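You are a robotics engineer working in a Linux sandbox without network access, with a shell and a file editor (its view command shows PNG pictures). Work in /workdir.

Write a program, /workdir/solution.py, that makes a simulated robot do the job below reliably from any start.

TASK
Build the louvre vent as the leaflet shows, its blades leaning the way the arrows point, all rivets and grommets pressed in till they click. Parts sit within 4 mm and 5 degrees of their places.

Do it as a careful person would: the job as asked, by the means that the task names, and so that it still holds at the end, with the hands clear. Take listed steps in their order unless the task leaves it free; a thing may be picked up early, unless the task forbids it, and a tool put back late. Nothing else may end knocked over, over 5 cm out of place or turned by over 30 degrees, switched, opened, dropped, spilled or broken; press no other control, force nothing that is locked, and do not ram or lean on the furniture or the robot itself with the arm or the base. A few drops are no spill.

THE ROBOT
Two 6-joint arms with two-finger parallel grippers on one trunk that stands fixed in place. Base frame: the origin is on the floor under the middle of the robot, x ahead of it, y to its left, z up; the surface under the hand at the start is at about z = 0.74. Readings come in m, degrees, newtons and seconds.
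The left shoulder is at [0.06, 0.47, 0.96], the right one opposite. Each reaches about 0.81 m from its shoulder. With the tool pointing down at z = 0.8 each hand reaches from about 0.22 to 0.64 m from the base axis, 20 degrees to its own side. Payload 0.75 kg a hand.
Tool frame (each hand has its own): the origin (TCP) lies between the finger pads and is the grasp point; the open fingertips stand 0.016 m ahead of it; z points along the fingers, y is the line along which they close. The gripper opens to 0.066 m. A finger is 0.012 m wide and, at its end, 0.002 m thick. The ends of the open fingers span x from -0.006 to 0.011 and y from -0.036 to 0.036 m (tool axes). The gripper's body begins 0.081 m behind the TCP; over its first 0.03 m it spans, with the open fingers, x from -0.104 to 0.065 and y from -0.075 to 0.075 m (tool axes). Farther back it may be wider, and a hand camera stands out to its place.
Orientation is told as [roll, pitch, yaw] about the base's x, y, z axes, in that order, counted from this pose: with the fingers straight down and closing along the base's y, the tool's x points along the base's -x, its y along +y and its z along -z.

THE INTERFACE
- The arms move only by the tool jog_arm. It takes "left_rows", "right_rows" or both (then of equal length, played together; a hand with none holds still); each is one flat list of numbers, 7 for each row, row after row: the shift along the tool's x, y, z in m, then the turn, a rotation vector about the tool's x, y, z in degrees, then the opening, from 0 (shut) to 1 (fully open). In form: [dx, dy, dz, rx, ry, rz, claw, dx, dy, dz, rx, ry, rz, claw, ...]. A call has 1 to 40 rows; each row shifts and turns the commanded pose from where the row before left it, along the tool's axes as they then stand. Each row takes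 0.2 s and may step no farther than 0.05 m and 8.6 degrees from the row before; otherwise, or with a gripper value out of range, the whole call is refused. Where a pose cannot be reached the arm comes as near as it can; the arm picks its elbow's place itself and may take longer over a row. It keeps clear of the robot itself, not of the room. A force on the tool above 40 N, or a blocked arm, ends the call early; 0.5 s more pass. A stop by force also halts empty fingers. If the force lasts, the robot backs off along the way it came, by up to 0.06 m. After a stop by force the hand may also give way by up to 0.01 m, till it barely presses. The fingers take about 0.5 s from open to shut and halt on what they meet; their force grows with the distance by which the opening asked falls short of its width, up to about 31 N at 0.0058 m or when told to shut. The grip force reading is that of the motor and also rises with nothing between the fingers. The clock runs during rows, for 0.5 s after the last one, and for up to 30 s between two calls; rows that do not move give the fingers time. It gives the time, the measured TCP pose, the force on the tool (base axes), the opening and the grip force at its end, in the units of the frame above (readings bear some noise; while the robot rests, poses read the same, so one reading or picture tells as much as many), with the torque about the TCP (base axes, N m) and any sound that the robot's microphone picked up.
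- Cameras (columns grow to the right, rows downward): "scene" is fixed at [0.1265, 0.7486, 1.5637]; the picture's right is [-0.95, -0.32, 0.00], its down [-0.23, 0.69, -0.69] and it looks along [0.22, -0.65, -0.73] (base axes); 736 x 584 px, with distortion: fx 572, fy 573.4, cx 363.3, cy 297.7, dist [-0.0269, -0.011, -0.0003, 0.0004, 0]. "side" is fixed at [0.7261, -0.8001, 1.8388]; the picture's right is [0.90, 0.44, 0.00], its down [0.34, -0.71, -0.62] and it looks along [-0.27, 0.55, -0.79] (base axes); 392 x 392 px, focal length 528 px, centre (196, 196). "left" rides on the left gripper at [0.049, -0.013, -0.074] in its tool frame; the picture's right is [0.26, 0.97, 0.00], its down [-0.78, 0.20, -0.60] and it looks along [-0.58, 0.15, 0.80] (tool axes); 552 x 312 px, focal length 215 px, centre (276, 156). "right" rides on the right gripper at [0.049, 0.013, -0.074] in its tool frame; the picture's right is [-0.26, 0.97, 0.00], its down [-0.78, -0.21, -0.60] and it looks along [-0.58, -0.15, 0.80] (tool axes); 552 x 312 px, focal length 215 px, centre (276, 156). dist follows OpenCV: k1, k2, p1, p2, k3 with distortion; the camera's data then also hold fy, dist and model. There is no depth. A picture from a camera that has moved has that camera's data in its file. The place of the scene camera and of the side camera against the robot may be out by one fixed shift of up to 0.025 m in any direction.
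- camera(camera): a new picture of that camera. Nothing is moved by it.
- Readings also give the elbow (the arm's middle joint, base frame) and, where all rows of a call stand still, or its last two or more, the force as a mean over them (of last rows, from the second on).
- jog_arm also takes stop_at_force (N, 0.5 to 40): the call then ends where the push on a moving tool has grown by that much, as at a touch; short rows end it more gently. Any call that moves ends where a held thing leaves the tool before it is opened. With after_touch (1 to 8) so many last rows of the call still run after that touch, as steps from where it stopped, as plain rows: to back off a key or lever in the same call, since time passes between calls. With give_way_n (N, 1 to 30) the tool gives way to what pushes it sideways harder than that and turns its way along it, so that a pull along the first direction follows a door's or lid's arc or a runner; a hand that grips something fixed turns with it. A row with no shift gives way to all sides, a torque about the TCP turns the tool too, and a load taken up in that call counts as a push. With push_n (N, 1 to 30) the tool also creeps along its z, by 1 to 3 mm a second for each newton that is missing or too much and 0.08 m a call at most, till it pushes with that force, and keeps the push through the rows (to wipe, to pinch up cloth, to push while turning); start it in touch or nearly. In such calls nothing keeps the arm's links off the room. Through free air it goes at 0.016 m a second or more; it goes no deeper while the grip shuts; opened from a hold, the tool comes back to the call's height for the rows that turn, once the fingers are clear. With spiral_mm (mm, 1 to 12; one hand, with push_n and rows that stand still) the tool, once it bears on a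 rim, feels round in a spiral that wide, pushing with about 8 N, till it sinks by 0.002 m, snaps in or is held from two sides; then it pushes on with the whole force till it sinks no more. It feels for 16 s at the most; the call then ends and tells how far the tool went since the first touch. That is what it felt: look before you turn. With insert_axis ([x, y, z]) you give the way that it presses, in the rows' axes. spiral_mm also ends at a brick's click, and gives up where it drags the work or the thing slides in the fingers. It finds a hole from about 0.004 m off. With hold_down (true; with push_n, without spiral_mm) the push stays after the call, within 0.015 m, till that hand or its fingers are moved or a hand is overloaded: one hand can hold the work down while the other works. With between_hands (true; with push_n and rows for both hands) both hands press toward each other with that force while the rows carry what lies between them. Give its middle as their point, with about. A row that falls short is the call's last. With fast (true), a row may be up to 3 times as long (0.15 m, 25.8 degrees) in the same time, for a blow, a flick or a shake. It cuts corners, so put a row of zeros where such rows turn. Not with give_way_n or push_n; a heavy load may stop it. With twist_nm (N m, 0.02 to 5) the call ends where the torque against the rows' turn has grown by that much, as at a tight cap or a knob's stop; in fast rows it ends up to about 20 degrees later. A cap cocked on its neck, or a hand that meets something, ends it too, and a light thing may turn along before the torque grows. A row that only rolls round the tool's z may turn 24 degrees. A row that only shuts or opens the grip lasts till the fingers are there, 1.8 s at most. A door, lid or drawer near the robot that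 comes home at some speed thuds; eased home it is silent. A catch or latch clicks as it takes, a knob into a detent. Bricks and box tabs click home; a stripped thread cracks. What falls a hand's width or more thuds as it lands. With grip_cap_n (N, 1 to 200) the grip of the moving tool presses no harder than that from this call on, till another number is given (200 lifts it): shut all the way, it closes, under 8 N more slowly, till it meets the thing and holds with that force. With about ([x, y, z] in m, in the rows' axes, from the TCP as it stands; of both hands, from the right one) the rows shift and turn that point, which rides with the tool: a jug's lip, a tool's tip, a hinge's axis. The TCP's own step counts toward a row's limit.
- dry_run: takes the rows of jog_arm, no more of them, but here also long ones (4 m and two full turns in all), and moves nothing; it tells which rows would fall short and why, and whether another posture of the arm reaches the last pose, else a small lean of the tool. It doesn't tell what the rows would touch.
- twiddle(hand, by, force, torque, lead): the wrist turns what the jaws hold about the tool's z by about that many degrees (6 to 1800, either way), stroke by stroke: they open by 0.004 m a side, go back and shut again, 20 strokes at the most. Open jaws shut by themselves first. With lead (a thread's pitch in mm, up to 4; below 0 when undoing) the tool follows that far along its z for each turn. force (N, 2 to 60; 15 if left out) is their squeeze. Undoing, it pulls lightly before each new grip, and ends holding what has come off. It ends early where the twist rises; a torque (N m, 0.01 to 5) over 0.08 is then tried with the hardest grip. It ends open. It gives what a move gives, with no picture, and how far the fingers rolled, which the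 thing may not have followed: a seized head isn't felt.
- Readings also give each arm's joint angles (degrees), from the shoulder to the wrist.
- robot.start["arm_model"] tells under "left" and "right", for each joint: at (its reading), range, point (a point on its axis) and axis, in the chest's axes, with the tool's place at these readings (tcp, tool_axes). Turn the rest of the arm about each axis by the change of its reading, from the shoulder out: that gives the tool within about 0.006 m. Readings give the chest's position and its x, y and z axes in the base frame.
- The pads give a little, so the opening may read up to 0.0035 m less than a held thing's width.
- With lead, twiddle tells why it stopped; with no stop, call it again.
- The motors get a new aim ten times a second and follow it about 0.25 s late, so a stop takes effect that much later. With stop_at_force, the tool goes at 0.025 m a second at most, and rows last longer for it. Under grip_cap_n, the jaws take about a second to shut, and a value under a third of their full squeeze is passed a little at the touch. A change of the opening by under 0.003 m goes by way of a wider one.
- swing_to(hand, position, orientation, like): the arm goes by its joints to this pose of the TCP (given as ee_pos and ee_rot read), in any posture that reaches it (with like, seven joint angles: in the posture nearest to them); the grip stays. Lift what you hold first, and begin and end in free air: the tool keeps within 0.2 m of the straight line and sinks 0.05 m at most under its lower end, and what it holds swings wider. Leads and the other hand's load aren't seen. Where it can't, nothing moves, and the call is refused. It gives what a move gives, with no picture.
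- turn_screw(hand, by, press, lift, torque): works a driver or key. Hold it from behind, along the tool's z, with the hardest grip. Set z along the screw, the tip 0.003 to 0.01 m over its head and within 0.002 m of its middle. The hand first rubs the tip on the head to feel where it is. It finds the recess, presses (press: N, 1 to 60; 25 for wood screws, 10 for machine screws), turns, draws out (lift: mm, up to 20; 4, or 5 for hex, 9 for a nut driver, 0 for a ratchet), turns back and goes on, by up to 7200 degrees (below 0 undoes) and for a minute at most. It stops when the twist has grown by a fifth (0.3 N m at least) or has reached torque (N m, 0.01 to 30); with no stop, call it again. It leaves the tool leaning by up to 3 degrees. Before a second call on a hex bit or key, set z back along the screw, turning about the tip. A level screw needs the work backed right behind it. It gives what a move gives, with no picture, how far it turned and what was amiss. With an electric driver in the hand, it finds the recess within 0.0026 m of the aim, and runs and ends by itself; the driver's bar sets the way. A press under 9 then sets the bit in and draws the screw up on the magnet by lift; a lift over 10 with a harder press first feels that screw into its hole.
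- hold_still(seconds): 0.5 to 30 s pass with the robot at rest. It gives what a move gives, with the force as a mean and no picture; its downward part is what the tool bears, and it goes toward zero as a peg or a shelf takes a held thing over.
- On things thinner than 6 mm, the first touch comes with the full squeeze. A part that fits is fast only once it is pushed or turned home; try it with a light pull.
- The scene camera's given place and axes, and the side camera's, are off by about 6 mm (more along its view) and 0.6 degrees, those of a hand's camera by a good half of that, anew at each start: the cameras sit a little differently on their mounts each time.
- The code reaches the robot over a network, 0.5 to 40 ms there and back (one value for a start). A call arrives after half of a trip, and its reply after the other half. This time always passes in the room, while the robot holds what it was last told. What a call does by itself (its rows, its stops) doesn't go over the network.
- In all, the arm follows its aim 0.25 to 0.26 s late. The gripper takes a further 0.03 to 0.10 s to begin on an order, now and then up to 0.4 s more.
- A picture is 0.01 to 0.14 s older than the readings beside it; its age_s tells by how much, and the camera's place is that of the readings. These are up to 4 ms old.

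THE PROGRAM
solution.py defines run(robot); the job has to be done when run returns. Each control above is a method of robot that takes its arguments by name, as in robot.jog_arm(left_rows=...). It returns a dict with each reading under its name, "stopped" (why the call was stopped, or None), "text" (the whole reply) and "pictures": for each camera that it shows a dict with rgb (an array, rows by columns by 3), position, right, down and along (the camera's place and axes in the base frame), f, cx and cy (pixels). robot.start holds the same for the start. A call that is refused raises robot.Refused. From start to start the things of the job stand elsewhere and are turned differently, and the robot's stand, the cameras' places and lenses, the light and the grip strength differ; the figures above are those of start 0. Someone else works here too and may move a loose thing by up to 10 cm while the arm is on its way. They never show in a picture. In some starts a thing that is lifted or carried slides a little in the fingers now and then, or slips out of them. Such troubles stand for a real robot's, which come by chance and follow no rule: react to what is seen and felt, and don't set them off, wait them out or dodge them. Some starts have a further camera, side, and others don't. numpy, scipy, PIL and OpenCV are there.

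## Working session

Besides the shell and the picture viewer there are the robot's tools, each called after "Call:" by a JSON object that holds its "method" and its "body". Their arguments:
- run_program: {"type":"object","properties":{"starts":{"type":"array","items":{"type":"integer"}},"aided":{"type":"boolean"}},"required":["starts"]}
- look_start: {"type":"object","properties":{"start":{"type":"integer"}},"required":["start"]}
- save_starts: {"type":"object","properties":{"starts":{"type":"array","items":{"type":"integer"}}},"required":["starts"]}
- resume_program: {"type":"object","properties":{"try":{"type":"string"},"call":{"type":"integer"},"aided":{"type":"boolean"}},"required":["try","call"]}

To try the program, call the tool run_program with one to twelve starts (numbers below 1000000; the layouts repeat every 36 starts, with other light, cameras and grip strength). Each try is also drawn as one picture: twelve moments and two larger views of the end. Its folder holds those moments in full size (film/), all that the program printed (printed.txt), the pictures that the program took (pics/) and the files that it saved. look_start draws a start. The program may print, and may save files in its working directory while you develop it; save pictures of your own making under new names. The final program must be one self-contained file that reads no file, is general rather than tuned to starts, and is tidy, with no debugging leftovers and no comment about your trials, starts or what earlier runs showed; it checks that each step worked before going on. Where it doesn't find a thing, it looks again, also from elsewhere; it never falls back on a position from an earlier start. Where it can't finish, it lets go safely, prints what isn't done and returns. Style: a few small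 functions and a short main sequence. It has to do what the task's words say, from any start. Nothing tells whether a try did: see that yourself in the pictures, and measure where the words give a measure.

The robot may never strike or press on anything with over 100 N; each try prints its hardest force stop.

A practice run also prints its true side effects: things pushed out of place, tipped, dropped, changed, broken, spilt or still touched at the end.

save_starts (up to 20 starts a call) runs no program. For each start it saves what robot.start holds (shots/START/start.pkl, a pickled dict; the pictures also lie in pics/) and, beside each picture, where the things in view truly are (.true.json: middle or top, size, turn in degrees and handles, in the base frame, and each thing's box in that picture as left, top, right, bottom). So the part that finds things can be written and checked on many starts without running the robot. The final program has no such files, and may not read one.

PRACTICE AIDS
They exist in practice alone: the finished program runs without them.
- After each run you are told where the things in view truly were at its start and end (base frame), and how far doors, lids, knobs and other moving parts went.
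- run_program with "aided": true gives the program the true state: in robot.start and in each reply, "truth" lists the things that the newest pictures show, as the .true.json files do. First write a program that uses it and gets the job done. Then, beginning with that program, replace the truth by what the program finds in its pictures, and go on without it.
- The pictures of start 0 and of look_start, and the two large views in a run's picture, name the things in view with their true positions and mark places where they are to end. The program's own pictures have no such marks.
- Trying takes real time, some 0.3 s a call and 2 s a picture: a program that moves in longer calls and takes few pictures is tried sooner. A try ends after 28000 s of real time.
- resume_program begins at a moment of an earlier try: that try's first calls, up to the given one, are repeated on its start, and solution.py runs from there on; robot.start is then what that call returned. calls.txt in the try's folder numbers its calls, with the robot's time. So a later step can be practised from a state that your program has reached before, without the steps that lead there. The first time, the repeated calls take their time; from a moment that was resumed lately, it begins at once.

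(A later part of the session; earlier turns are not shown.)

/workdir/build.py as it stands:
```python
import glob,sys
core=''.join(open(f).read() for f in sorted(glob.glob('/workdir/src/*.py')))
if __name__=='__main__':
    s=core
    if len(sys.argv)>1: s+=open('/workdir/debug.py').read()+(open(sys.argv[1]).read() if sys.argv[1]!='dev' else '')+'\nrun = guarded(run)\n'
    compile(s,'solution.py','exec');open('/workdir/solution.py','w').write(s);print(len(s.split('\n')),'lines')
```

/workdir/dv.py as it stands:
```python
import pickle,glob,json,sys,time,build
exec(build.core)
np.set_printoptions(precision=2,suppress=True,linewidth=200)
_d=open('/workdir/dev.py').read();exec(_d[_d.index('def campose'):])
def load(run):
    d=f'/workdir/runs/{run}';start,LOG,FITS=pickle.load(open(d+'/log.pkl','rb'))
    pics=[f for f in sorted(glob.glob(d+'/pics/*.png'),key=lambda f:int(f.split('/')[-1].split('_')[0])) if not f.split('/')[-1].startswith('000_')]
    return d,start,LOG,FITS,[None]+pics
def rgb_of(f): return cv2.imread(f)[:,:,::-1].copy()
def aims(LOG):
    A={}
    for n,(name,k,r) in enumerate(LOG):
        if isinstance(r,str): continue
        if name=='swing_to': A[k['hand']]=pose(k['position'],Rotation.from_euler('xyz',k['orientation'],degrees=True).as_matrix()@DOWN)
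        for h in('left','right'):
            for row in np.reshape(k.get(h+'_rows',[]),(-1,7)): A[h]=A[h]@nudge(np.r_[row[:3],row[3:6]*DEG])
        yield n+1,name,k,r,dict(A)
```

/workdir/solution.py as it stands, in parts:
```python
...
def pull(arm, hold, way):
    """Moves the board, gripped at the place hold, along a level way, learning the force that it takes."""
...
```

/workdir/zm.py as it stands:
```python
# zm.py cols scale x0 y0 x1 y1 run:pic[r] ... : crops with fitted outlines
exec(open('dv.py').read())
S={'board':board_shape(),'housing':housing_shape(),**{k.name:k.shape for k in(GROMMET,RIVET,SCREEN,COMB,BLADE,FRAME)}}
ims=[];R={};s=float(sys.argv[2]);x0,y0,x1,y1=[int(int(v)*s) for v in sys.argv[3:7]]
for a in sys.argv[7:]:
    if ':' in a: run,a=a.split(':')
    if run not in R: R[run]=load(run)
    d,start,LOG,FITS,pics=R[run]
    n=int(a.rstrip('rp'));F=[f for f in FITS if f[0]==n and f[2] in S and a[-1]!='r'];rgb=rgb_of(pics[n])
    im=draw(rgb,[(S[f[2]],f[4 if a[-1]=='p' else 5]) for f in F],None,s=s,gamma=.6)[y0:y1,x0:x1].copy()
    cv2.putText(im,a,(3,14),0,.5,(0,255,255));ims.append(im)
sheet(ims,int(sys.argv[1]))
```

```bash
cd /workdir; show(){ n=$(grep -n "TROUBLE" runs/022_start$1/log.txt | sed -n "${2}p" | cut -d: -f1); sed -n "$((n-$3)),$((n+$4))p" runs/022_start$1/log.txt | grep -v -e "^    best" -e "odds" -e "pic .* \(all\|housing\|frame\|comb\) q0.[67]" | sed 's/  */ /g; s/\[ /[/g' | cut -c1-150; echo ------; }; show 214 1 30 110
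```

```text
 at 2 lag 3.2 [-0.2 -0.7 3.1 -0.3 -0.1 -0. ] F [2. -1. 5.]
 pic 87 l grommet q0.56/0.54 [-0. -0. -0.2 0.6 -0.1 -0. ]
 at 2 lag 2.7 [0.3 -0.6 2.7 0.1 0.3 -0. ] F [-7. 6. 5.]
 pic 88 l grommet q0.61/0.61 [-0. -0.1 -0.1 0.4 -0.2 -0. ]
 nosnap lag 3.6
cramped -> [call 338 t611] False [3.2 -0.5 -2.4 0.7 -2.7 -0.4]
 pic 89 l grommet q0.60/0.61 [-0. -0.2 0.1 -0.3 0.1 0. ]
 lined [call 342 t615] [-0.9 1.2 -0.2 -0. -0. -0.2] aside [-0.4 1.4] waist -46
 at 2 lag 2.6 [0.4 -0.6 2.6 -0.1 -0.3 -0.3] F [-6. 5. 3.]
 pic 90 l grommet q0.63/0.62 [0. -0. -0.1 0.2 -0. -0. ]
 nosnap lag 3.5
cramped -> [call 350 t622] False [3.3 -0.5 -2.6 0.7 -2.7 -0.4]
 pic 91 l grommet q0.59/0.58 [0. -0.1 0. 0.1 -0.1 0. ]
 lined [call 354 t626] [-0.7 -1.4 0.3 -0.1 -0. -0.3] aside [-0.7 -1.4] waist -46
 at 2 lag 2.7 [0.4 -0.7 2.7 -0.1 -0.2 -0.3] F [-5. 5. 4.]
 pic 92 l grommet q0.63/0.62 [-0. -0. -0.1 0.1 -0. -0. ]
 nosnap lag 3.5
thumb [call 363 t636] 
TROUBLE [call 371 t646] put the grommet does not click
PRINT the grommet does not click; that was attempt 1
recover [call 371 t646] 
seek [call 376 t663] grommet
 strays pic 94 [[60, 119, 8], [-144, -44, 8], [-182, -44, 8], [-180, -204, 8]] TRUE []
identify [call 379 t677] [60. 119.4 8.3]
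 strays pic 95 [[62, 121, 8]] TRUE []
 pic 96 l grommet q0.62 [0. 0.1 0.2 0.1 -0. 0. ]
identify -> [call 383 t686] True
seek -> [call 383 t686] [[56.0, 122.0, 20.0, -1.0, -180]]
next_move -> [call 383 t686] grommet left cost 26.5 lean 50>40 from [56. 121.5 19.9] to [10. 290. 8.8] final False
 pic 97 l grommet q0.55/0.60 [0.1 -0.2 0.1 0.1 -0. -0. ]
 pic 98 l grommet q0.52/0.56 [-0.1 -0.3 0.4 0.1 -0.1 -0. ]
take_hold -> [call 391 t709] True grommet opening 16.6 err [0.9 -0.6 0.2 0.1 0.3 -0.1] q [35.2 55.2 69.7 74.4 30.2 -88.1]
 pic 99 l grommet q0.46/0.45 [0. 0. 0. 0. 0. 0.]
cramped -> [call 394 t717] False [0.9 -0.6 0.2 0.1 0.3 -0.1]
 pic 100 l grommet q0.46/0.46 [0. 0. 0. 0. 0. 0.]
TROUBLE [call 396 t718] put the grommet is not seen over its place
PRINT the grommet is not seen over its place; that was attempt 2
recover [call 396 t718] 
put_back [call 396 t718] 
 pic 101 l grommet q0.54/0.54 [-0.2 -0.3 -1.5 0.2 -0.1 -0. ]
cramped -> [call 399 t726] False [2.3 -0.7 0.9 0.1 0.5 -0.2]
 pic 102 l grommet q0.51/0.51 [-0.1 -0.2 0.2 -0.7 0.1 -0. ]
 lined [call 403 t730] [0.3 0.2 -1.4 -0.2 0.2 0.2] aside [0. 0.] waist -46
 at 8 lag 0.3 [0.1 0.4 -0.1 0.1 0. 0.2] F [-4. 4. 3.]
 at 0 lag 1.0 [0.1 -0. 1. -0.1 0. 0.1] F [-6. 4. 4.]
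seek [call 413 t755] grommet
 strays pic 104 [[60, 119, 8], [-144, -44, 8], [-182, -44, 8], [-179, -204, 8]] TRUE []
identify [call 416 t768] [60.3 119.3 8.3]
 strays pic 105 [[64, 121, 8]] TRUE []
------
```

```bash
cd /workdir; export OMP_NUM_THREADS=1; n=$(grep -n "TROUBLE" runs/022_start216/log.txt | sed -n 2p | cut -d: -f1); sed -n "$((n+8)),$((n+75))p" runs/022_start216/log.txt | grep -v -e "^    best" -e "odds" -e "pic .* \(all\|housing\|frame\|comb\) q0.[67]" | sed 's/  */ /g; s/\[ /[/g' | cut -c1-150; grep -c "heard: snap" runs/022_start216/log.txt; grep "heard" runs/022_start216/log.txt; python3 zm.py 3 3 190 40 370 190 022_start216:292 293 294 297 298 299 302 303 304
```

```text
 strays pic 301 [[94, -63, 73]] TRUE []
identify [call 830 t1310] [93.8 -63.4 73. ]
 strays pic 302 [[93, -61, 73]] TRUE []
 pic 303 l rivet q0.63 [0.4 -1.4 0.4 0. 0. -0. ]
identify -> [call 836 t1342] True
seek -> [call 836 t1342] [[93.0, -64.0, 66.0, 1.0, 0]]
next_move -> [call 836 t1342] rivet right cost 2.0 lean 30>30 from [93.2 -64.4 65.7] to [93.7 -61.7 12. ] final True
 pic 304 r rivet q0.68 [-0.4 2.2 1.2 -0.1 -0. -0. ]
 pic 305 r frame q0.59 [-0. -0.1 -0.1 0. 0. 0.1]
 pic 305 r rivet q0.69 [0. 0.1 0.1 -0.1 0. 0. ]
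take_hold -> [call 845 t1366] True rivet opening 13.6 err [0.5 0.5 0.3 0.2 0. 0.1] q [40.7 51.2 56.9 1.5 41.8 -12.3]
 pic 306 r rivet q0.72 [0.1 0.1 0. -0.7 0.1 -0.1]
cramped -> [call 848 t1369] False [0.8 0.4 0.1 -0.2 -0.6 0.2]
 pic 307 r rivet q0.72 [0.1 0.1 -0.1 -0.2 0. -0. ]
 lined [call 852 t1373] [-0.3 -0.8 -0.2 -0.2 -0. 0. ] aside [0. 0.] waist 40
 at 8 lag 0.7 [0. -0.9 -0.2 -0.1 -0.2 -0.1] F [-0. -1. 1.]
 at 5 lag 0.8 [0.8 -0.7 0.6 0. -0.2 -0.2] F [-7. -6. 1.]
 ! call 855 t1376.3 None heard: snap
 pic 308 r rivet q0.69 [0.6 -0.5 0.5 -0.1 -0. 0. ]
 sitlag 0.6
sits -> [call 860 t1382] True rivet [0.6 -0.4 0.5 -0.1 -0. -0. ]
next_move -> [call 860 t1382] rivet left cost 0.6 lean 10>10 from [-150.5 244.9 13.9] to [-93.7 -61.7 12. ] final True
 pic 309 l rivet q0.66 [0.4 0.1 0.3 0. -0.1 -0. ]
 pic 310 l rivet q0.65 [0. -0.1 0.1 -0. -0.1 0. ]
take_hold -> [call 871 t1405] True rivet opening 13.9 err [0.7 -0.3 -0.4 0. 0.3 -0.2] q [40.5 15.5 131.2 -10.7 25.5 33.6]
 pic 311 l rivet q0.69 [0.3 -0.3 0.1 0.2 0.5 -0. ]
cramped -> [call 874 t1413] False [1.3 -0.1 -0.3 0.1 -0.2 -0.2]
8
  ! call 199 t384.2 None heard: snap
  ! call 244 t468.0 None heard: snap
  ! call 265 t506.2 None heard: snap
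  ! call 286 t539.5 None heard: snap
  ! call 855 t1376.3 None heard: snap
  ! call 888 t1428.7 None heard: snap
  ! call 924 t1478.4 None heard: snap
  ! call 949 t1515.8 None heard: snap
```

View /workdir/tmp/a.png

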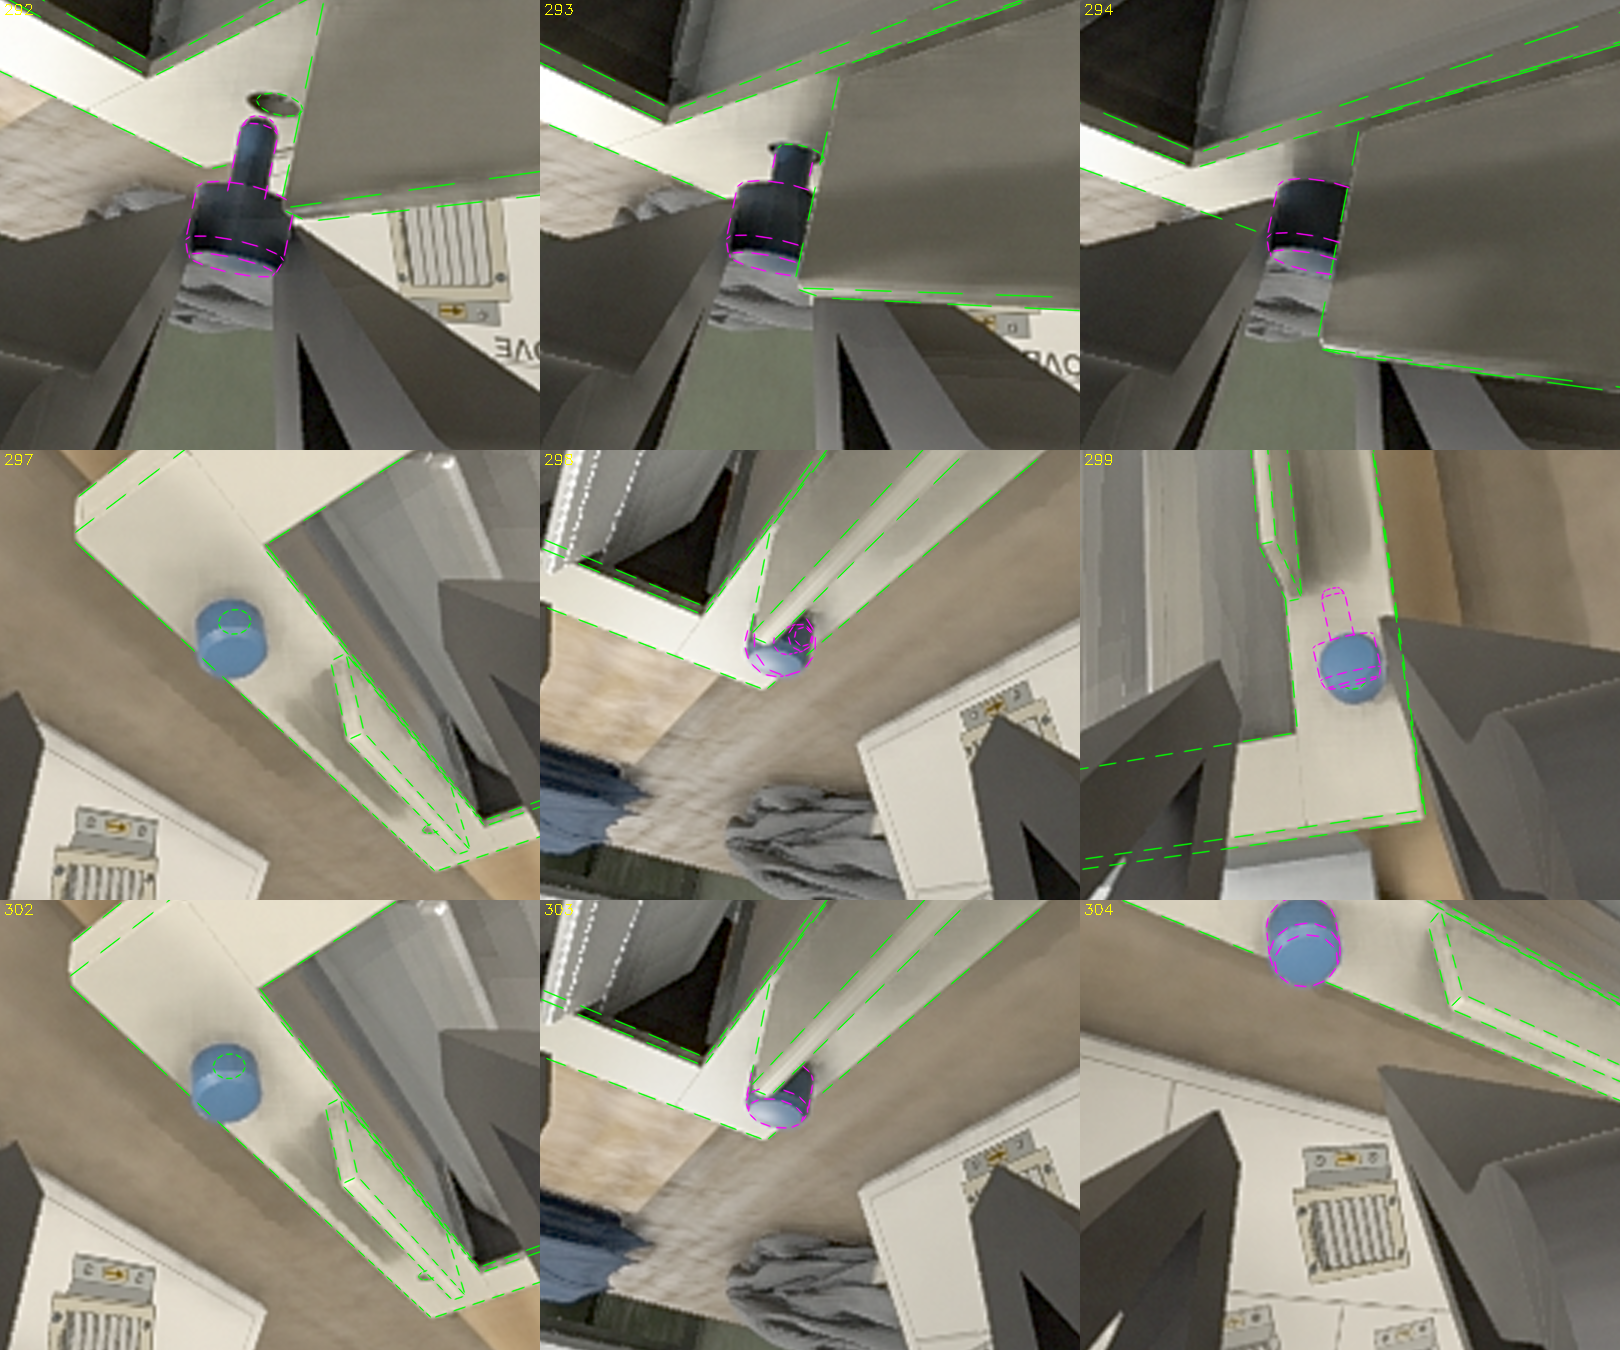

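```bash
cd /workdir; export OMP_NUM_THREADS=1; n=$(grep -n "TROUBLE" runs/022_start214/log.txt | sed -n 1p | cut -d: -f1); m=$(head -$n runs/022_start214/log.txt | grep -n "^next_move" | tail -1 | cut -d: -f1); sed -n "${m},${n}p" runs/022_start214/log.txt | grep -v -e "^    best" -e "odds" -e "pic " | sed 's/  */ /g; s/\[ /[/g' | cut -c1-150 | head -50; echo; n=$(grep -n "TROUBLE" runs/022_start214/log.txt | sed -n 2p | cut -d: -f1); sed -n "$((n+18)),$((n+330))p" runs/022_start214/log.txt | grep -e "^next_move" -e TROUBLE -e nosnap -e "^seek ->" -e thumb -e heard -e "^cramped" | sed 's/  */ /g; s/\[ /[/g' | cut -c1-130 | head -40
```

```text
next_move -> [call 278 t541] grommet left cost 3.4 lean 30>30 from [-205. 299.9 14. ] to [55. 122. 10.] final True
take_hold -> [call 287 t562] True grommet opening 16.7 err [0.4 -0.6 -0.2 0.1 0.1 -0.1] q [39.6 19.2 132.2 70.4 29.9 -116.8]
cramped -> [call 290 t570] False [1.2 -0.4 -0.1 0.4 0.6 -0.2]
 lined [call 293 t573] [-0.2 0.3 0.4 0. -0. 0.2] aside [0. 0.] waist -46
 at 1 lag 4.0 [-0.1 -0.3 3.9 -0.3 -0.2 0. ] F [-7. 6. 4.]
 at 1 lag 3.7 [0.6 -0.5 3.7 0.2 -0.1 -0.4] F [-6. 4. 6.]
cramped -> [call 297 t576] False [1.4 -0.3 -0.7 0.6 0.1 -0.3]
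 lined [call 298 t576] [-0.7 1.1 -0.5 0.4 0.2 -0.2] aside [-0.4 0.4] waist -46
 at 1 lag 3.8 [0.7 -1.3 3.8 -0.2 -0. 0.1] F [1. -1. 7.]
 at 1 lag 3.3 [1.8 -1.6 3.2 0.2 0.3 -0.3] F [-1. 2. 10.]
cramped -> [call 302 t580] False [2. -0.4 -1. 0.6 -1.2 -0.3]
 lined [call 306 t584] [-0.3 -0.5 0.2 -0.1 -0. 0. ] aside [0.1 -0.8] waist -46
 at 1 lag 3.5 [0.3 -0.5 3.4 -0.1 -0.2 -0.1] F [-7. 6. 5.]
 at 1 lag 3.2 [0.9 -0.3 3.1 -0.3 0.3 0. ] F [4. -3. 10.]
cramped -> [call 310 t587] False [2.3 -0.4 -1.4 0.5 -1.4 -0.2]
 lined [call 313 t590] [0.7 0.6 -1.1 -0.1 -0. -0.4] aside [0.6 0.8] waist -46
 at 1 lag 3.1 [-0.3 -0.6 3.1 -0. -0.1 -0.4] F [-5. 7. 6.]
 at 1 lag 3.1 [0.9 -0.9 3.1 -0.1 -0.2 -0. ] F [1. 0. 10.]
cramped -> [call 317 t593] False [2.6 -0.5 -1.7 0.6 -1.6 -0.3]
 lined [call 321 t597] [-0.4 0.1 0.5 0. -0.1 0.2] aside [-1.2 -0.2] waist -46
 at 2 lag 3.1 [0.4 -0.3 3. 0.2 -0.1 -0.3] F [-8. 7. 7.]
 at 2 lag 3.0 [1.1 -0.6 2.9 -0.1 -0.4 0.1] F [1. 0. 10.]
cramped -> [call 325 t600] False [2.8 -0.5 -2. 0.7 -1.8 -0.3]
 lined [call 328 t603] [0.7 -1. 0.1 -0. 0.2 0.1] aside [1.1 -0.7] waist -46
 at 2 lag 3.2 [-0.2 -0.7 3.1 -0.3 -0.1 -0. ] F [2. -1. 5.]
 at 2 lag 2.7 [0.3 -0.6 2.7 0.1 0.3 -0. ] F [-7. 6. 5.]
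 nosnap lag 3.6
cramped -> [call 338 t611] False [3.2 -0.5 -2.4 0.7 -2.7 -0.4]
 lined [call 342 t615] [-0.9 1.2 -0.2 -0. -0. -0.2] aside [-0.4 1.4] waist -46
 at 2 lag 2.6 [0.4 -0.6 2.6 -0.1 -0.3 -0.3] F [-6. 5. 3.]
 nosnap lag 3.5
cramped -> [call 350 t622] False [3.3 -0.5 -2.6 0.7 -2.7 -0.4]
 lined [call 354 t626] [-0.7 -1.4 0.3 -0.1 -0. -0.3] aside [-0.7 -1.4] waist -46
 at 2 lag 2.7 [0.4 -0.7 2.7 -0.1 -0.2 -0.3] F [-5. 5. 4.]
 nosnap lag 3.5
thumb [call 363 t636] 
TROUBLE [call 371 t646] put the grommet does not click

seek -> [call 420 t777] [[56.0, 121.0, 20.0, -1.0, -180]]
next_move -> [call 420 t777] grommet left cost 26.3 lean 45>45 from [55.9 121. 19.9] to [10. 290. 8.8] final False
cramped -> [call 431 t815] False [0.6 0.3 -0.2 -0. 0. -0.2]
next_move -> [call 438 t822] grommet left cost 5.2 lean 40>50 from [8.6 290.9 8.5] to [55. 122. 10.] final True
cramped -> [call 448 t842] False [0.8 0.1 -1.8 -0.1 -0.5 -0.2]
 nosnap lag 0.5
thumb [call 464 t860] 
TROUBLE [call 474 t873] put the grommet does not click
seek -> [call 486 t913] [[55.0, 124.0, 20.0, -1.0, 180]]
next_move -> [call 486 t913] grommet left cost 31.4 lean 45>45 from [54.8 123.6 20. ] to [10. 290. 8.8] final False
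cramped -> [call 498 t954] False [-1.3 0.1 -1. -0. 1.6 -0.3]
next_move -> [call 507 t964] grommet left cost 5.4 lean 40>50 from [10.8 290.2 8.3] to [55. 122. 10.] final True
cramped -> [call 518 t985] False [0.1 -0.3 -0.7 0.2 -0.5 -0.1]
 ! call 528 t995.0 None heard: snap
next_move -> [call 533 t1000] grommet left cost 0.9 lean 10>10 from [-205. 354.9 14. ] to [-55. 122. 10.] final True
cramped -> [call 544 t1021] False [0. -0. -0.3 0.2 0.9 0.1]
 ! call 550 t1027.5 None heard: snap
next_move -> [call 558 t1048] screen right cost 0.7 lean 10>10 from [44.6 -285.1 0.1] to [0. 0. 10.] final True
cramped -> [call 573 t1076] False [0.7 0.1 0.3 0.1 -0.3 -0.2]
next_move -> [call 611 t1103] comb right cost 1.0 lean 10>10 from [-155. -0.5 0. ] to [0. -86. 14.5] final True
cramped -> [call 624 t1136] False [0.6 -0. 0.9 -0.1 -0.3 0. ]
```

```bash
cd /workdir; export OMP_NUM_THREADS=1; grep -A14 "^identify \[call \(379\|416\|48[0-9]\)" runs/022_start214/log.txt | grep -e odds -e "pic .* grommet" -e identify | sed 's/  */ /g' | cut -c1-110; grep -B3 "nosnap lag 0.5" runs/022_start214/log.txt | cut -c1-80; python3 zm.py 4 3 205 70 355 200 022_start214:81r 82r 92r 95r 96r 97r 98r 99r 105r 106r 116r 117r
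```

```text
identify [call 379 t677] [ 60. 119.4 8.3]
 odds pic 95 17.7 q0.61 [ 56.7 122.1 10.2] 1.0 173
 odds pic 95 18.3 q0.60 [ 53.1 122.5 16.2] 1.0 170
 odds pic 95 12.2 q0.56 [ 52. 120.5 16.7] 0.7 45
 odds pic 95 14.6 q0.56 [ 52.3 119.6 16.7] 0.7 64
 odds pic 95 14.6 q0.57 [ 53.4 119.3 16.7] 0.7 82
 odds pic 95 14.8 q0.58 [ 54.3 119.3 16.6] 0.7 100
 odds pic 95 12.2 q0.54 [ 55.4 119.7 16.6] 0.7 121
 odds pic 95 14.2 q0.58 [ 56.8 119.9 16.7] 0.7 148
 odds pic 95 18.8 q0.63 [ 57.4 121.1 16.7] 0.7 165
 odds pic 95 19.0 q0.63 [ 57.6 122.3 16.8] 0.7 178
 odds pic 95 19.8 q0.59 [ 57.4 123.6 16.7] 0.7 -165
 odds pic 95 11.8 q0.54 [ 56.5 124.6 16.7] 0.7 -144
identify [call 416 t768] [ 60.3 119.3 8.3]
 odds pic 105 16.7 q0.61 [ 56.7 121.6 10.1] 1.0 -173
 odds pic 105 17.8 q0.59 [ 51.8 122.3 16.1] 1.0 -172
 odds pic 105 14.9 q0.58 [ 52.4 119.1 16.6] 0.7 84
 odds pic 105 16.9 q0.59 [ 53.4 119.2 16.6] 0.7 99
 odds pic 105 12.8 q0.52 [ 54.5 119.7 16.6] 0.7 118
 odds pic 105 20.7 q0.62 [ 55.5 119.9 16.7] 0.7 151
 odds pic 105 23.6 q0.67 [ 56.1 121. 16.7] 0.7 166
 odds pic 105 23.8 q0.66 [ 56.2 122.1 16.7] 0.7 178
 odds pic 105 21.9 q0.64 [ 56.2 123.3 16.7] 0.7 -169
 odds pic 105 12.6 q0.55 [ 55.7 125.4 16.7] 0.7 -150
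 odds pic 105 11.9 q0.55 [ 54.4 124.7 16.6] 0.7 -119
 odds pic 105 14.2 q0.56 [ 53.5 125.1 16.6] 0.7 -103
identify [call 482 t903] [ 58.3 123. 8.4]
 odds pic 119 18.2 q0.62 [ 55.4 123.1 10.4] 1.0 -6
 odds pic 119 19.1 q0.61 [ 51.8 123.5 16.4] 1.0 -15
 odds pic 119 11.7 q0.53 [ 51.1 121.3 16.9] 0.7 60
 odds pic 119 14.9 q0.56 [ 51.7 120.6 16.9] 0.7 80
 odds pic 119 14.2 q0.55 [ 52.6 120.5 16.8] 0.7 100
 odds pic 119 11.8 q0.54 [ 53.6 121.6 16.8] 0.7 114
 odds pic 119 15.5 q0.58 [ 55.1 120.9 16.9] 0.7 147
 odds pic 119 20.2 q0.64 [ 55.7 122.3 16.9] 0.7 164
 odds pic 119 20.5 q0.64 [ 56. 123.4 16.9] 0.7 178
 odds pic 119 17.1 q0.59 [ 55.5 124.6 16.9] 0.7 -163
 odds pic 119 12.6 q0.55 [ 55.1 126.4 16.9] 0.7 -145
 odds pic 119 14.6 q0.56 [ 53.8 126.5 16.8] 0.7 -119
    pic 116 l all q0.74 [-0.4  0.1  0.2 -0.   0.1 -0.1]
    pic 116 l housing q0.74 [-0.2 -0.   0.1 -0.   0.  -0.1]
    pic 116 l grommet q0.56/0.65 [-0.  -0.   0.3  1.1 -0.2 -0. ]
  nosnap lag 0.5
```

View /workdir/tmp/a.png

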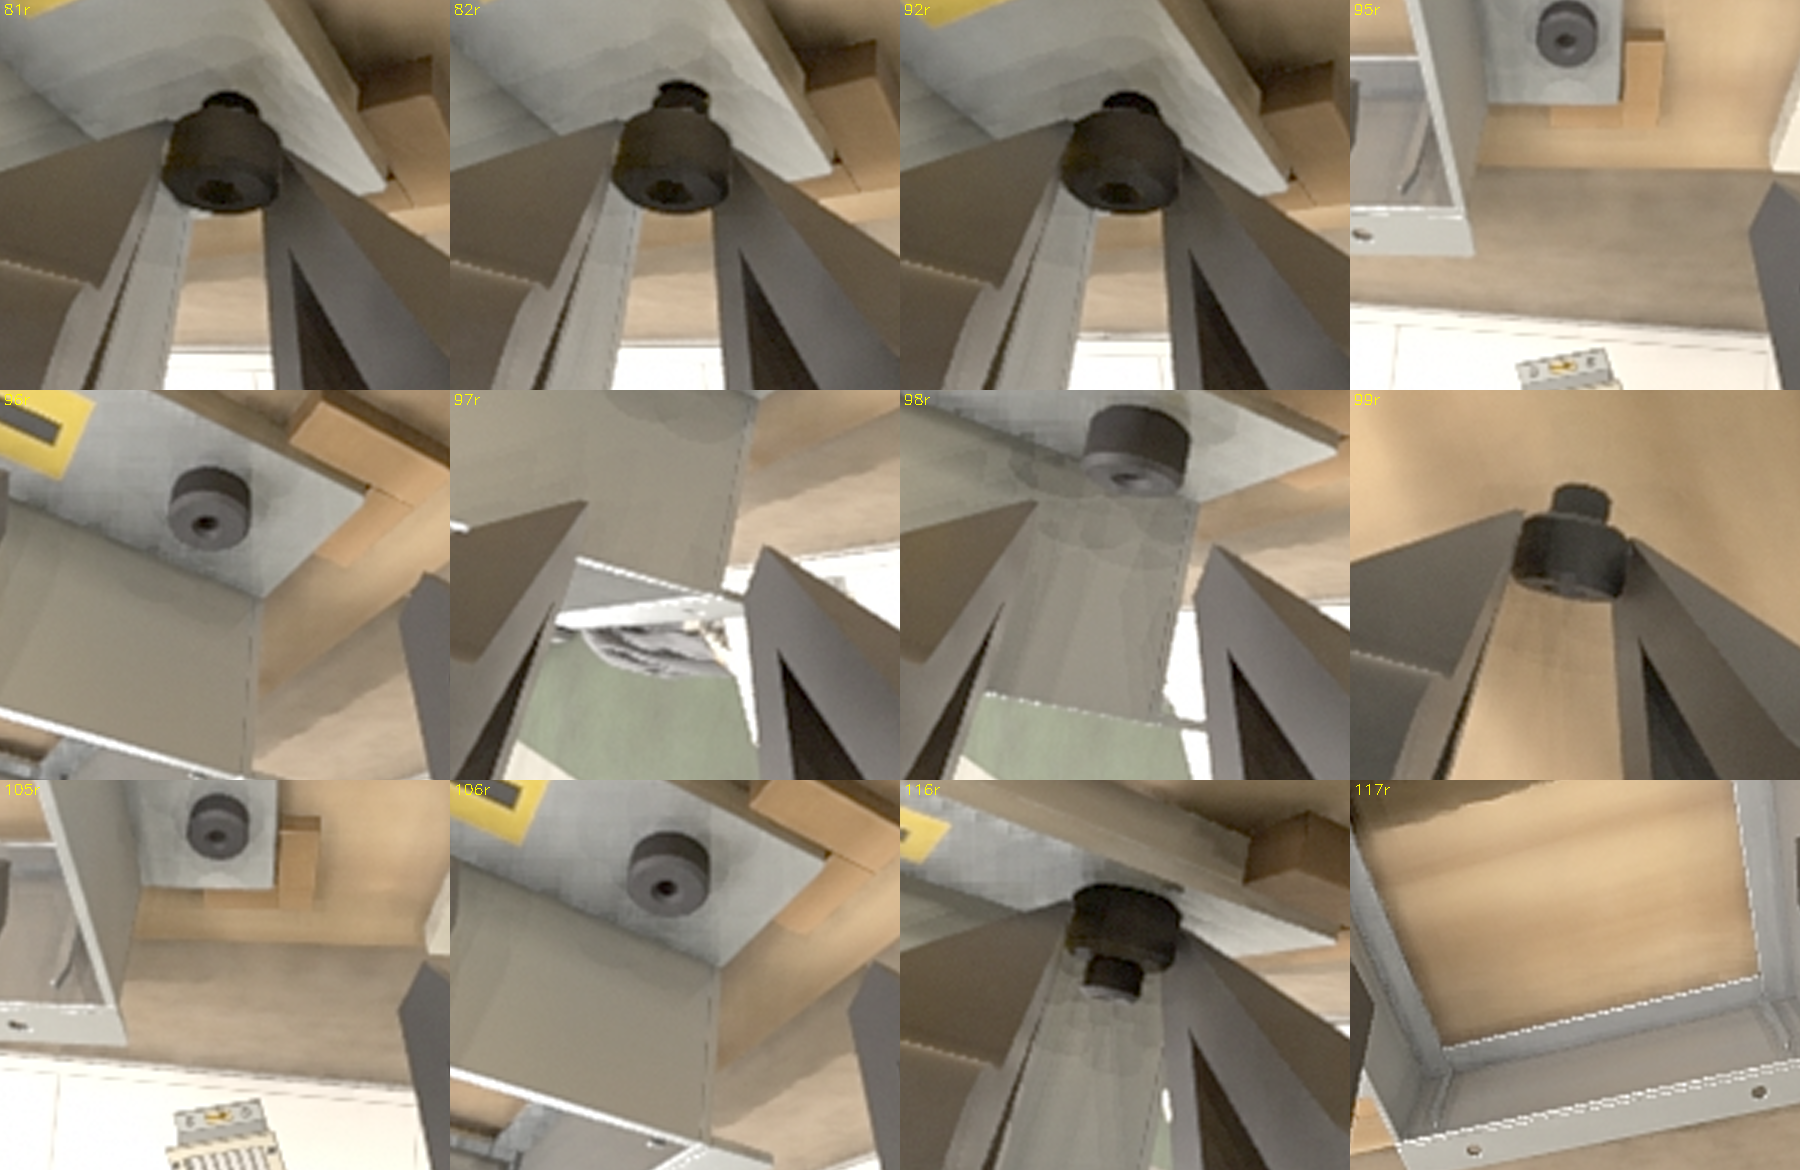

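```bash
cd /workdir; for p in 96 106 120; do grep "odds pic $p " runs/022_start214/log.txt | sed 's/  */ /g' | cut -c1-70; grep -e "odds pic $((p-1)) " runs/022_start214/log.txt | grep -e " -1.0 " | sed 's/  */ /g'; echo; done; for p in 297 298 302 303; do grep "odds pic $p " runs/022_start216/log.txt | sed 's/  */ /g' | sort -k4 -n -r | head -4| cut -c1-70;  grep "odds pic $p .* 1.0 " runs/022_start216/log.txt| sed 's/  */ /g'; echo; done
```

```text
 odds pic 96 13.5 q0.53 [ 57.4 125. 16.5] 0.7 -161
 odds pic 96 12.8 q0.48 [ 55.8 119.3 16.6] 1.0 -128
 odds pic 96 24.5 q0.62 [ 56. 121.5 20. ] -1.0 -72
 odds pic 96 16.3 q0.54 [ 51.3 126.5 18.7] -0.0 -39
 odds pic 96 25.0 q0.65 [ 56.2 120.8 10.2] 1.0 154
 odds pic 96 18.0 q0.57 [ 50.1 126.3 18.7] -0.0 -22
 odds pic 95 18.2 q0.62 [ 56.1 122. 20.2] -1.0 25

 odds pic 106 16.0 q0.54 [ 57.4 124.5 16.4] 0.7 -172
 odds pic 106 25.4 q0.63 [ 55.9 120.9 20. ] -1.0 -73
 odds pic 106 13.6 q0.50 [ 56.3 123.9 18.8] -0.0 -162
 odds pic 105 21.0 q0.63 [ 56.1 121.6 20.1] -1.0 48

 odds pic 120 11.2 q0.47 [ 55.3 125. 16.7] 0.7 172
 odds pic 120 11.4 q0.48 [ 55.2 124.6 16.7] 0.7 166
 odds pic 120 26.3 q0.65 [ 55. 123.4 20.2] -1.0 -58
 odds pic 120 22.3 q0.63 [ 55.1 123. 10.3] 1.0 73
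 odds pic 120 11.4 q0.51 [ 49.5 125.8 19.1] -0.0 -1
 odds pic 120 18.0 q0.58 [ 56.5 127.2 16.5] 0.7 -161
 odds pic 120 15.8 q0.53 [ 49.7 128.3 18.9] -0.0 -33
 odds pic 119 19.3 q0.62 [ 54.5 123.3 20.3] -1.0 -22

 odds pic 297 16.7 q0.67 [ 93.8 -60.7 64.8] 1.0 -160
 odds pic 297 15.4 q0.60 [ 92.6 -59.7 75.2] -0.4 -102
 odds pic 297 14.7 q0.58 [ 88.5 -69.8 76.7] 1.0 -118
 odds pic 297 14.7 q0.51 [ 94.6 -67.4 75.4] -0.4 130
 odds pic 297 16.7 q0.67 [ 93.8 -60.7 64.8] 1.0 -160
 odds pic 297 14.7 q0.58 [ 88.5 -69.8 76.7] 1.0 -118

 odds pic 298 11.7 q0.58 [ 91.9 -57.4 74.8] -0.4 -89
 odds pic 298 11.7 q0.56 [ 92.4 -65.3 74.7] -0.4 99
 odds pic 298 11.2 q0.51 [ 94.9 -58.5 74.8] -0.4 -134

 odds pic 302 16.8 q0.68 [ 93.8 -60.6 64.8] 1.0 -152
 odds pic 302 16.2 q0.60 [ 88.4 -69.4 76.7] 1.0 -121
 odds pic 302 14.5 q0.55 [ 93.2 -61.9 74.6] -1.0 81
 odds pic 302 13.9 q0.52 [ 92.5 -68.3 75.2] -0.4 97
 odds pic 302 16.8 q0.68 [ 93.8 -60.6 64.8] 1.0 -152
 odds pic 302 16.2 q0.60 [ 88.4 -69.4 76.7] 1.0 -121

 odds pic 303 11.7 q0.51 [ 95. -58.3 74.8] -0.4 -135
```

```bash
cd /workdir; show(){ n=$(grep -n "TROUBLE" runs/022_start$1/log.txt | sed -n "${2}p" | cut -d: -f1); sed -n "$((n-$3)),$((n+$4))p" runs/022_start$1/log.txt | grep -v -e "^    best" -e "odds" -e "pic .* \(all\|housing\|frame\|comb\) q0.[67]" | sed 's/  */ /g; s/\[ /[/g' | cut -c1-150; echo ------; }; show 205 1 7 40 | grep -v strays; show 210 1 7 40| grep -v strays;  show 206 1 7 3; for s in 209 210 211; do grep -B2 -A0 "lost its hold" runs/022_start$s/log.txt | head -3 | cut -c1-200; done
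```

```text
 pic 53 l grommet q0.65 [-0.2 1.3 -0.8 -0.5 -0.2 -0. ]
 sitlag 1.0
sits -> [call 207 t367] True grommet [-0.3 1.3 -0.7 -0.5 -0.2 0. ]
next_move -> [call 207 t367] grommet right cost 1.2 lean 20>20 from [-180.9 125.9 5.3] to [-55. -122. 10.] final True
 pic 54 r grommet q0.33/0.50 [0. 0. 0. 0. 0. 0.]
take_hold -> [call 210 t382] False grommet opening 27.1 err [-10.6 0.7 -52.8 -0.2 0.2 0.6] q [67.4 46. 64.5 2.7 53.6 -10. ]
TROUBLE [call 210 t382] pick the grommet is not where it was
PRINT the grommet is not where it was; that was attempt 1
recover [call 210 t382] 
seek [call 215 t400] grommet
identify [call 217 t404] [-177.1 140. 7.7]
 pic 58 l grommet q0.67 [0. -0. 0.1 -0.3 0. 0. ]
identify -> [call 221 t414] True
seek -> [call 221 t414] [[-178.0, 141.0, 9.0, -0.0, 86]]
next_move -> [call 221 t414] grommet left cost 38.6 lean 30>0 from [-177.9 141.1 8.6] to [-70. 180. 8.8] final False
 pic 59 l grommet q0.65 [-0.1 -0.1 -0. 0.2 0. 0. ]
 pic 60 l grommet q0.62/0.57 [0. 0. -0. 0.3 0.1 0. ]
take_hold -> [call 229 t447] True grommet opening 14.9 err [-0.5 -0.7 0.6 0.2 -0.1 0.1] q [47.8 45.6 82.9 21.5 74.8 33.7]
------
 pic 53 l grommet q0.66 [0.1 0.9 -0.5 -0.3 -0.1 -0. ]
 sitlag 0.7
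sits -> [call 202 t363] True grommet [0.1 0.9 -0.5 -0.3 -0.1 0. ]
next_move -> [call 202 t363] grommet right cost 1.2 lean 20>20 from [-180.6 125.7 5.5] to [-55. -122. 10.] final True
 pic 54 r grommet q0.02/0.05 [0. 0. 0. 0. 0. 0.]
take_hold -> [call 205 t378] False grommet opening 27.3 err [-11.6 1. -56.1 -0.4 0.1 0.2] q [70.5 46.8 63.1 -7.6 51.3 7.9]
TROUBLE [call 205 t378] pick the grommet is not where it was
PRINT the grommet is not where it was; that was attempt 1
recover [call 205 t378] 
seek [call 210 t395] grommet
identify [call 212 t400] [-126.1 116.9 7.8]
 pic 58 l grommet q0.60 [-0. -0. -0. 0.8 0.2 -0.7]
identify -> [call 216 t410] True
seek -> [call 216 t410] [[-132.0, 116.0, 6.0, 0.7, -14]]
next_move -> [call 216 t410] grommet right cost 13.4 lean 12>50 from [-131.8 115.8 6.2] to [-55. -122. 10.] final True
 pic 59 r grommet q0.57/0.57 [-0.2 0.4 0.3 -1.2 0.1 1. ]
 pic 60 r grommet q0.60/0.59 [0. 0. 0.1 -0.6 0.2 0.6]
take_hold -> [call 224 t434] True grommet opening 16.9 err [0.4 -0.2 -0.1 -0.1 0.1 0. ] q [63.2 63.9 39.2 -1.5 66.2 60.7]
 pic 61 r grommet q0.58/0.63 [-0. 0. -0.1 -0.1 0.8 0. ]
cramped -> [call 228 t446] False [0.5 -0.2 -0.3 -0. -0.8 -0. ]
 pic 62 r grommet q0.58/0.61 [0.1 0. 0. -0.1 0.3 -0. ]
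 lined [call 231 t449] [-0.4 0.1 -0.1 -0.1 0.2 0. ] aside [0. 0.] waist 42
 at 1 lag 4.7 [-0.2 0.6 4.6 0.3 -0. -0.2] F [-7. -4. 7.]
------
sits -> [call 118 t251] True rivet [-0.7 0.1 -0.7 -0.1 0.2 0. ]
next_move -> [call 118 t251] rivet left cost 18.4 lean 33>60 from [-180. 126.1 7.4] to [-150. 354.9 14. ] final True
 pic 39 l rivet q0.68 [-0. -0. 0. -0.1 0.1 0. ]
 pic 40 l rivet q0.69 [-0.2 -0.2 -0. -0.2 0. 0. ]
take_hold -> [call 128 t279] False rivet opening 0.0 err [1.1 6.5 -7. -1. 0. -0.2] q [58.4 47. 79.6 -42. 52.3 -41.6]
TROUBLE [call 128 t279] pick the rivet is not where it was
PRINT the rivet is not where it was; that was attempt 1
recover [call 128 t279] 
------
take_hold -> [call 674 t993] True frame opening 22.4 err [-0.7  0.2 -1.3 -0.1 -0.1  0. ] q [ 10.6  42.1  82.7  12.6  53.6 -78.7]
  ! call 676 t996.0 stopped in row 1 (left hand): the held thing left the tool; the commanded pose is now the measured one stopped in row 1 (left hand): the held thing left the tool; the commanded pos
TROUBLE [call 676 t996] put the left arm lost its hold
take_hold -> [call 756 t1111] True frame opening 22.9 err [ 0.2  1.  -0.8 -0.1 -0.2  0. ] q [  28.4   50.8   65.3    6.4   69.  -147.4]
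  ! call 758 t1114.1 stopped in row 1 (left hand): the held thing left the tool; the commanded pose is now the measured one stopped in row 1 (left hand): the held thing left the tool; the commanded po
TROUBLE [call 758 t1114] put the left arm lost its hold
take_hold -> [call 324 t588] True comb opening 10.1 err [-0.9  0.2  0.   0.1 -0.2 -0.1] q [ 56.9  36.6  87.5  10.8  45.6 -39.7]
  ! call 326 t591.0 stopped in row 1 (right hand): the held thing left the tool; the commanded pose is now the measured one stopped in row 1 (right hand): the held thing left the tool; the commanded p
TROUBLE [call 326 t591] put the right arm lost its hold
```

```bash
cd /workdir
python3 build.py; sed -n 1,175p solution.py
```

```text
1633 lines
"""Builds the louvre vent.

The hands' cameras fit the outlines of the kit to their pictures, and one filter keeps the places of all things and the arms' errors.
Each part is picked, led into its seat while it is watched, and checked by sight or by its click. The job itself is at the end."""

import itertools
from collections import Counter, namedtuple

import cv2
import numpy as np
from scipy.spatial.transform import Rotation

MM = 1e-3
DEG = np.pi / 180
X, Y, Z = np.eye(3)
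SIGNS = list(itertools.product((-1, 1), repeat=2))


# ---------------------------------------------------------------- poses

def unit(v):
    return np.asarray(v, float) / np.linalg.norm(v)


def turn(vector):
    return Rotation.from_rotvec(vector).as_matrix()


def pose(place=(0, 0, 0), axes=np.eye(3)):
    T = np.eye(4)
    T[:3, :3], T[:3, 3] = axes, place
    return T


def shift(x=0.0, y=0.0, z=0.0):
    return pose((x, y, z))


def spin(axis, degrees):
    return pose(axes=turn(np.asarray(axis) * degrees * DEG))


def inv(T):
    return pose(-T[:3, :3].T @ T[:3, 3], T[:3, :3].T)


def carry(T, points):
    return np.asarray(points) @ T[:3, :3].T + T[:3, 3]


def nudge(twist):
    """The pose made of a shift and a rotation vector."""
    return pose(twist[:3], turn(twist[3:]))


def gap(A, B):
    """The shift and rotation vector that lead from pose A to pose B, in A's axes."""
    D = inv(A) @ B
    return np.r_[D[:3, 3], Rotation.from_matrix(D[:3, :3]).as_rotvec()]


def adjoint(T):
    """Takes a small twist from the frame T into the frame that T is given in."""
    R = T[:3, :3]
    return np.block([[R, np.cross(T[:3, 3], R.T).T], [np.zeros((3, 3)), R]])


def moved_doubt(T, doubt):
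    return adjoint(T) @ doubt @ adjoint(T).T


def doubt_of(mm, degrees):
    """A pose's covariance from its spreads along and about the axes."""
    return np.diag(np.r_[np.ones(3) * mm * MM, np.ones(3) * degrees * DEG] ** 2)


def heading(v):
    return np.arctan2(v[1], v[0]) / DEG


# ---------------------------------------------------------------- matching outlines to pictures

FOCAL, CENTRE, SIZE = 215.3, np.array([275.5, 155.5]), (552, 312)


def project(points):
    return FOCAL * points[..., :2] / np.maximum(points[..., 2:], 1e-3) + CENTRE


class Shape:
    """A rigid thing: the short straight pieces of its edges, and boxes that hide what is behind them.

    Blur makes a small thing look a little larger or smaller, so its size tells its distance only within size_doubt."""

    def __init__(self, size_doubt=0.0):
        self.edges, self.boxes, self.size_doubt = np.zeros((0, 2, 3)), np.zeros((0, 2, 3)), size_doubt

    def path(self, points, closed=False, piece=8):
        points = np.array(points, float)
        for a, b in zip(points, np.roll(points, -1, 0) if closed else points[1:]):
            cuts = np.linspace(a, b, int(np.linalg.norm(b - a) / piece) + 2) * MM
            self.edges = np.r_[self.edges, np.stack([cuts[:-1], cuts[1:]], 1)]
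        return self

    def rect(self, xs, ys, z):
        return self.path([(xs[i], ys[j], z) for i, j in ((0, 0), (0, 1), (1, 1), (1, 0))], closed=True)

    def ring(self, x, y, z, radius):
        angles = np.arange(10) * np.pi / 5
        return self.path([(x + 1.04 * radius * np.cos(a), y + 1.04 * radius * np.sin(a), z) for a in angles], closed=True)

    def solid(self, xs, ys, zs):
        self.boxes = np.r_[self.boxes, [np.sort([xs, ys, zs]).T * MM]]
        return self

    def block(self, xs, ys, zs):
        for x, y in itertools.product(xs, ys):
            self.path([(x, y, zs[0]), (x, y, zs[1])])
        return self.rect(xs, ys, zs[0]).rect(xs, ys, zs[1]).solid(xs, ys, zs)

    def outline(self, eye):
        """The pieces that the shape itself does not hide from this place."""
        return self.edges[~self.hides(eye, self.edges.mean(1))]

    def surface(self):
        """Points along the edges of the shape's boxes."""
        shares = [share for share in itertools.product(np.linspace(0, 1, 5), repeat=3) if np.isin(share, (0, 1)).sum() > 1]
        return np.concatenate([low + np.array(shares) * (high - low) for low, high in self.boxes])

    def distance(self, points):
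        """How far the nearest of these points lies from the shape's boxes."""
        outside = np.maximum(self.boxes[:, 0] - points[:, None], points[:, None] - self.boxes[:, 1])
        return (np.linalg.norm(np.maximum(outside, 0), axis=2) + np.minimum(outside.max(2), 0)).min()

    def hides(self, eye, points):
        """Which points lie behind this shape, as seen from the eye."""
        rays = (points - eye + 1e-12)[:, None]
        a, b = (self.boxes[:, 0] + 1e-4 - eye) / rays, (self.boxes[:, 1] - 1e-4 - eye) / rays
        enter, leave = np.minimum(a, b).max(2), np.maximum(a, b).min(2)
        return ((enter < leave) & (leave > 0) & (enter < 0.992)).any(1)


def in_sight(shape, T, others):
    """The pieces that show of a shape at the camera-frame pose T, with other shapes at their poses round it."""
    edges = shape.outline(inv(T)[:3, 3])
    edges = edges[(np.abs(project(carry(T, edges.mean(1))) - CENTRE) < CENTRE + 50).all(1)]
    for other, place in others:
        edges = edges[~other.hides(inv(place)[:3, 3], carry(inv(place) @ T, edges.mean(1)))]
    return edges


class Probes:
    """Edge evidence in a picture, sampled across each piece of an outline."""

    def __init__(self, image, blocked, edges, T, reach):
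        ends = carry(T, edges)
        middle = ends.mean(1)
        pixel, along = project(middle), np.diff(project(ends), axis=1)[:, 0]
        length = np.linalg.norm(along, axis=1)
        keep = np.flatnonzero((ends[..., 2].min(1) > 0.015) & (length > 1.5) & (pixel > 1).all(1) & (pixel < np.subtract(SIZE, 2)).all(1))
        keep = keep[~blocked[tuple(pixel[keep].round().astype(int).T[::-1])]]
        self.reach, self.count = reach, len(keep)
        if not self.count:
            return
        self.pixel, middle, along, length = pixel[keep], middle[keep], along[keep], length[keep]
        self.normal = along[:, ::-1] * [1, -1] / length[:, None]
        self.weight = np.minimum(1, length / 10)
        slope = FOCAL / middle[:, 2:] * np.c_[self.normal, -(self.normal * middle[:, :2]).sum(1) / middle[:, 2]] @ T[:3, :3]
        self.jacobian = np.c_[slope, np.cross(edges[keep].mean(1), slope)]
        self.evidence = self.sample(image, blocked, along)

    def sample(self, image, blocked, along):
        """Log odds of an edge at each half pixel across each piece."""
        across = np.arange(-2 * self.reach - 1, 2 * self.reach + 2) / 2
        grid = (self.pixel[:, None, None] + np.linspace(-0.4, 0.4, 5)[:, None, None] * along[:, None, None]
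```

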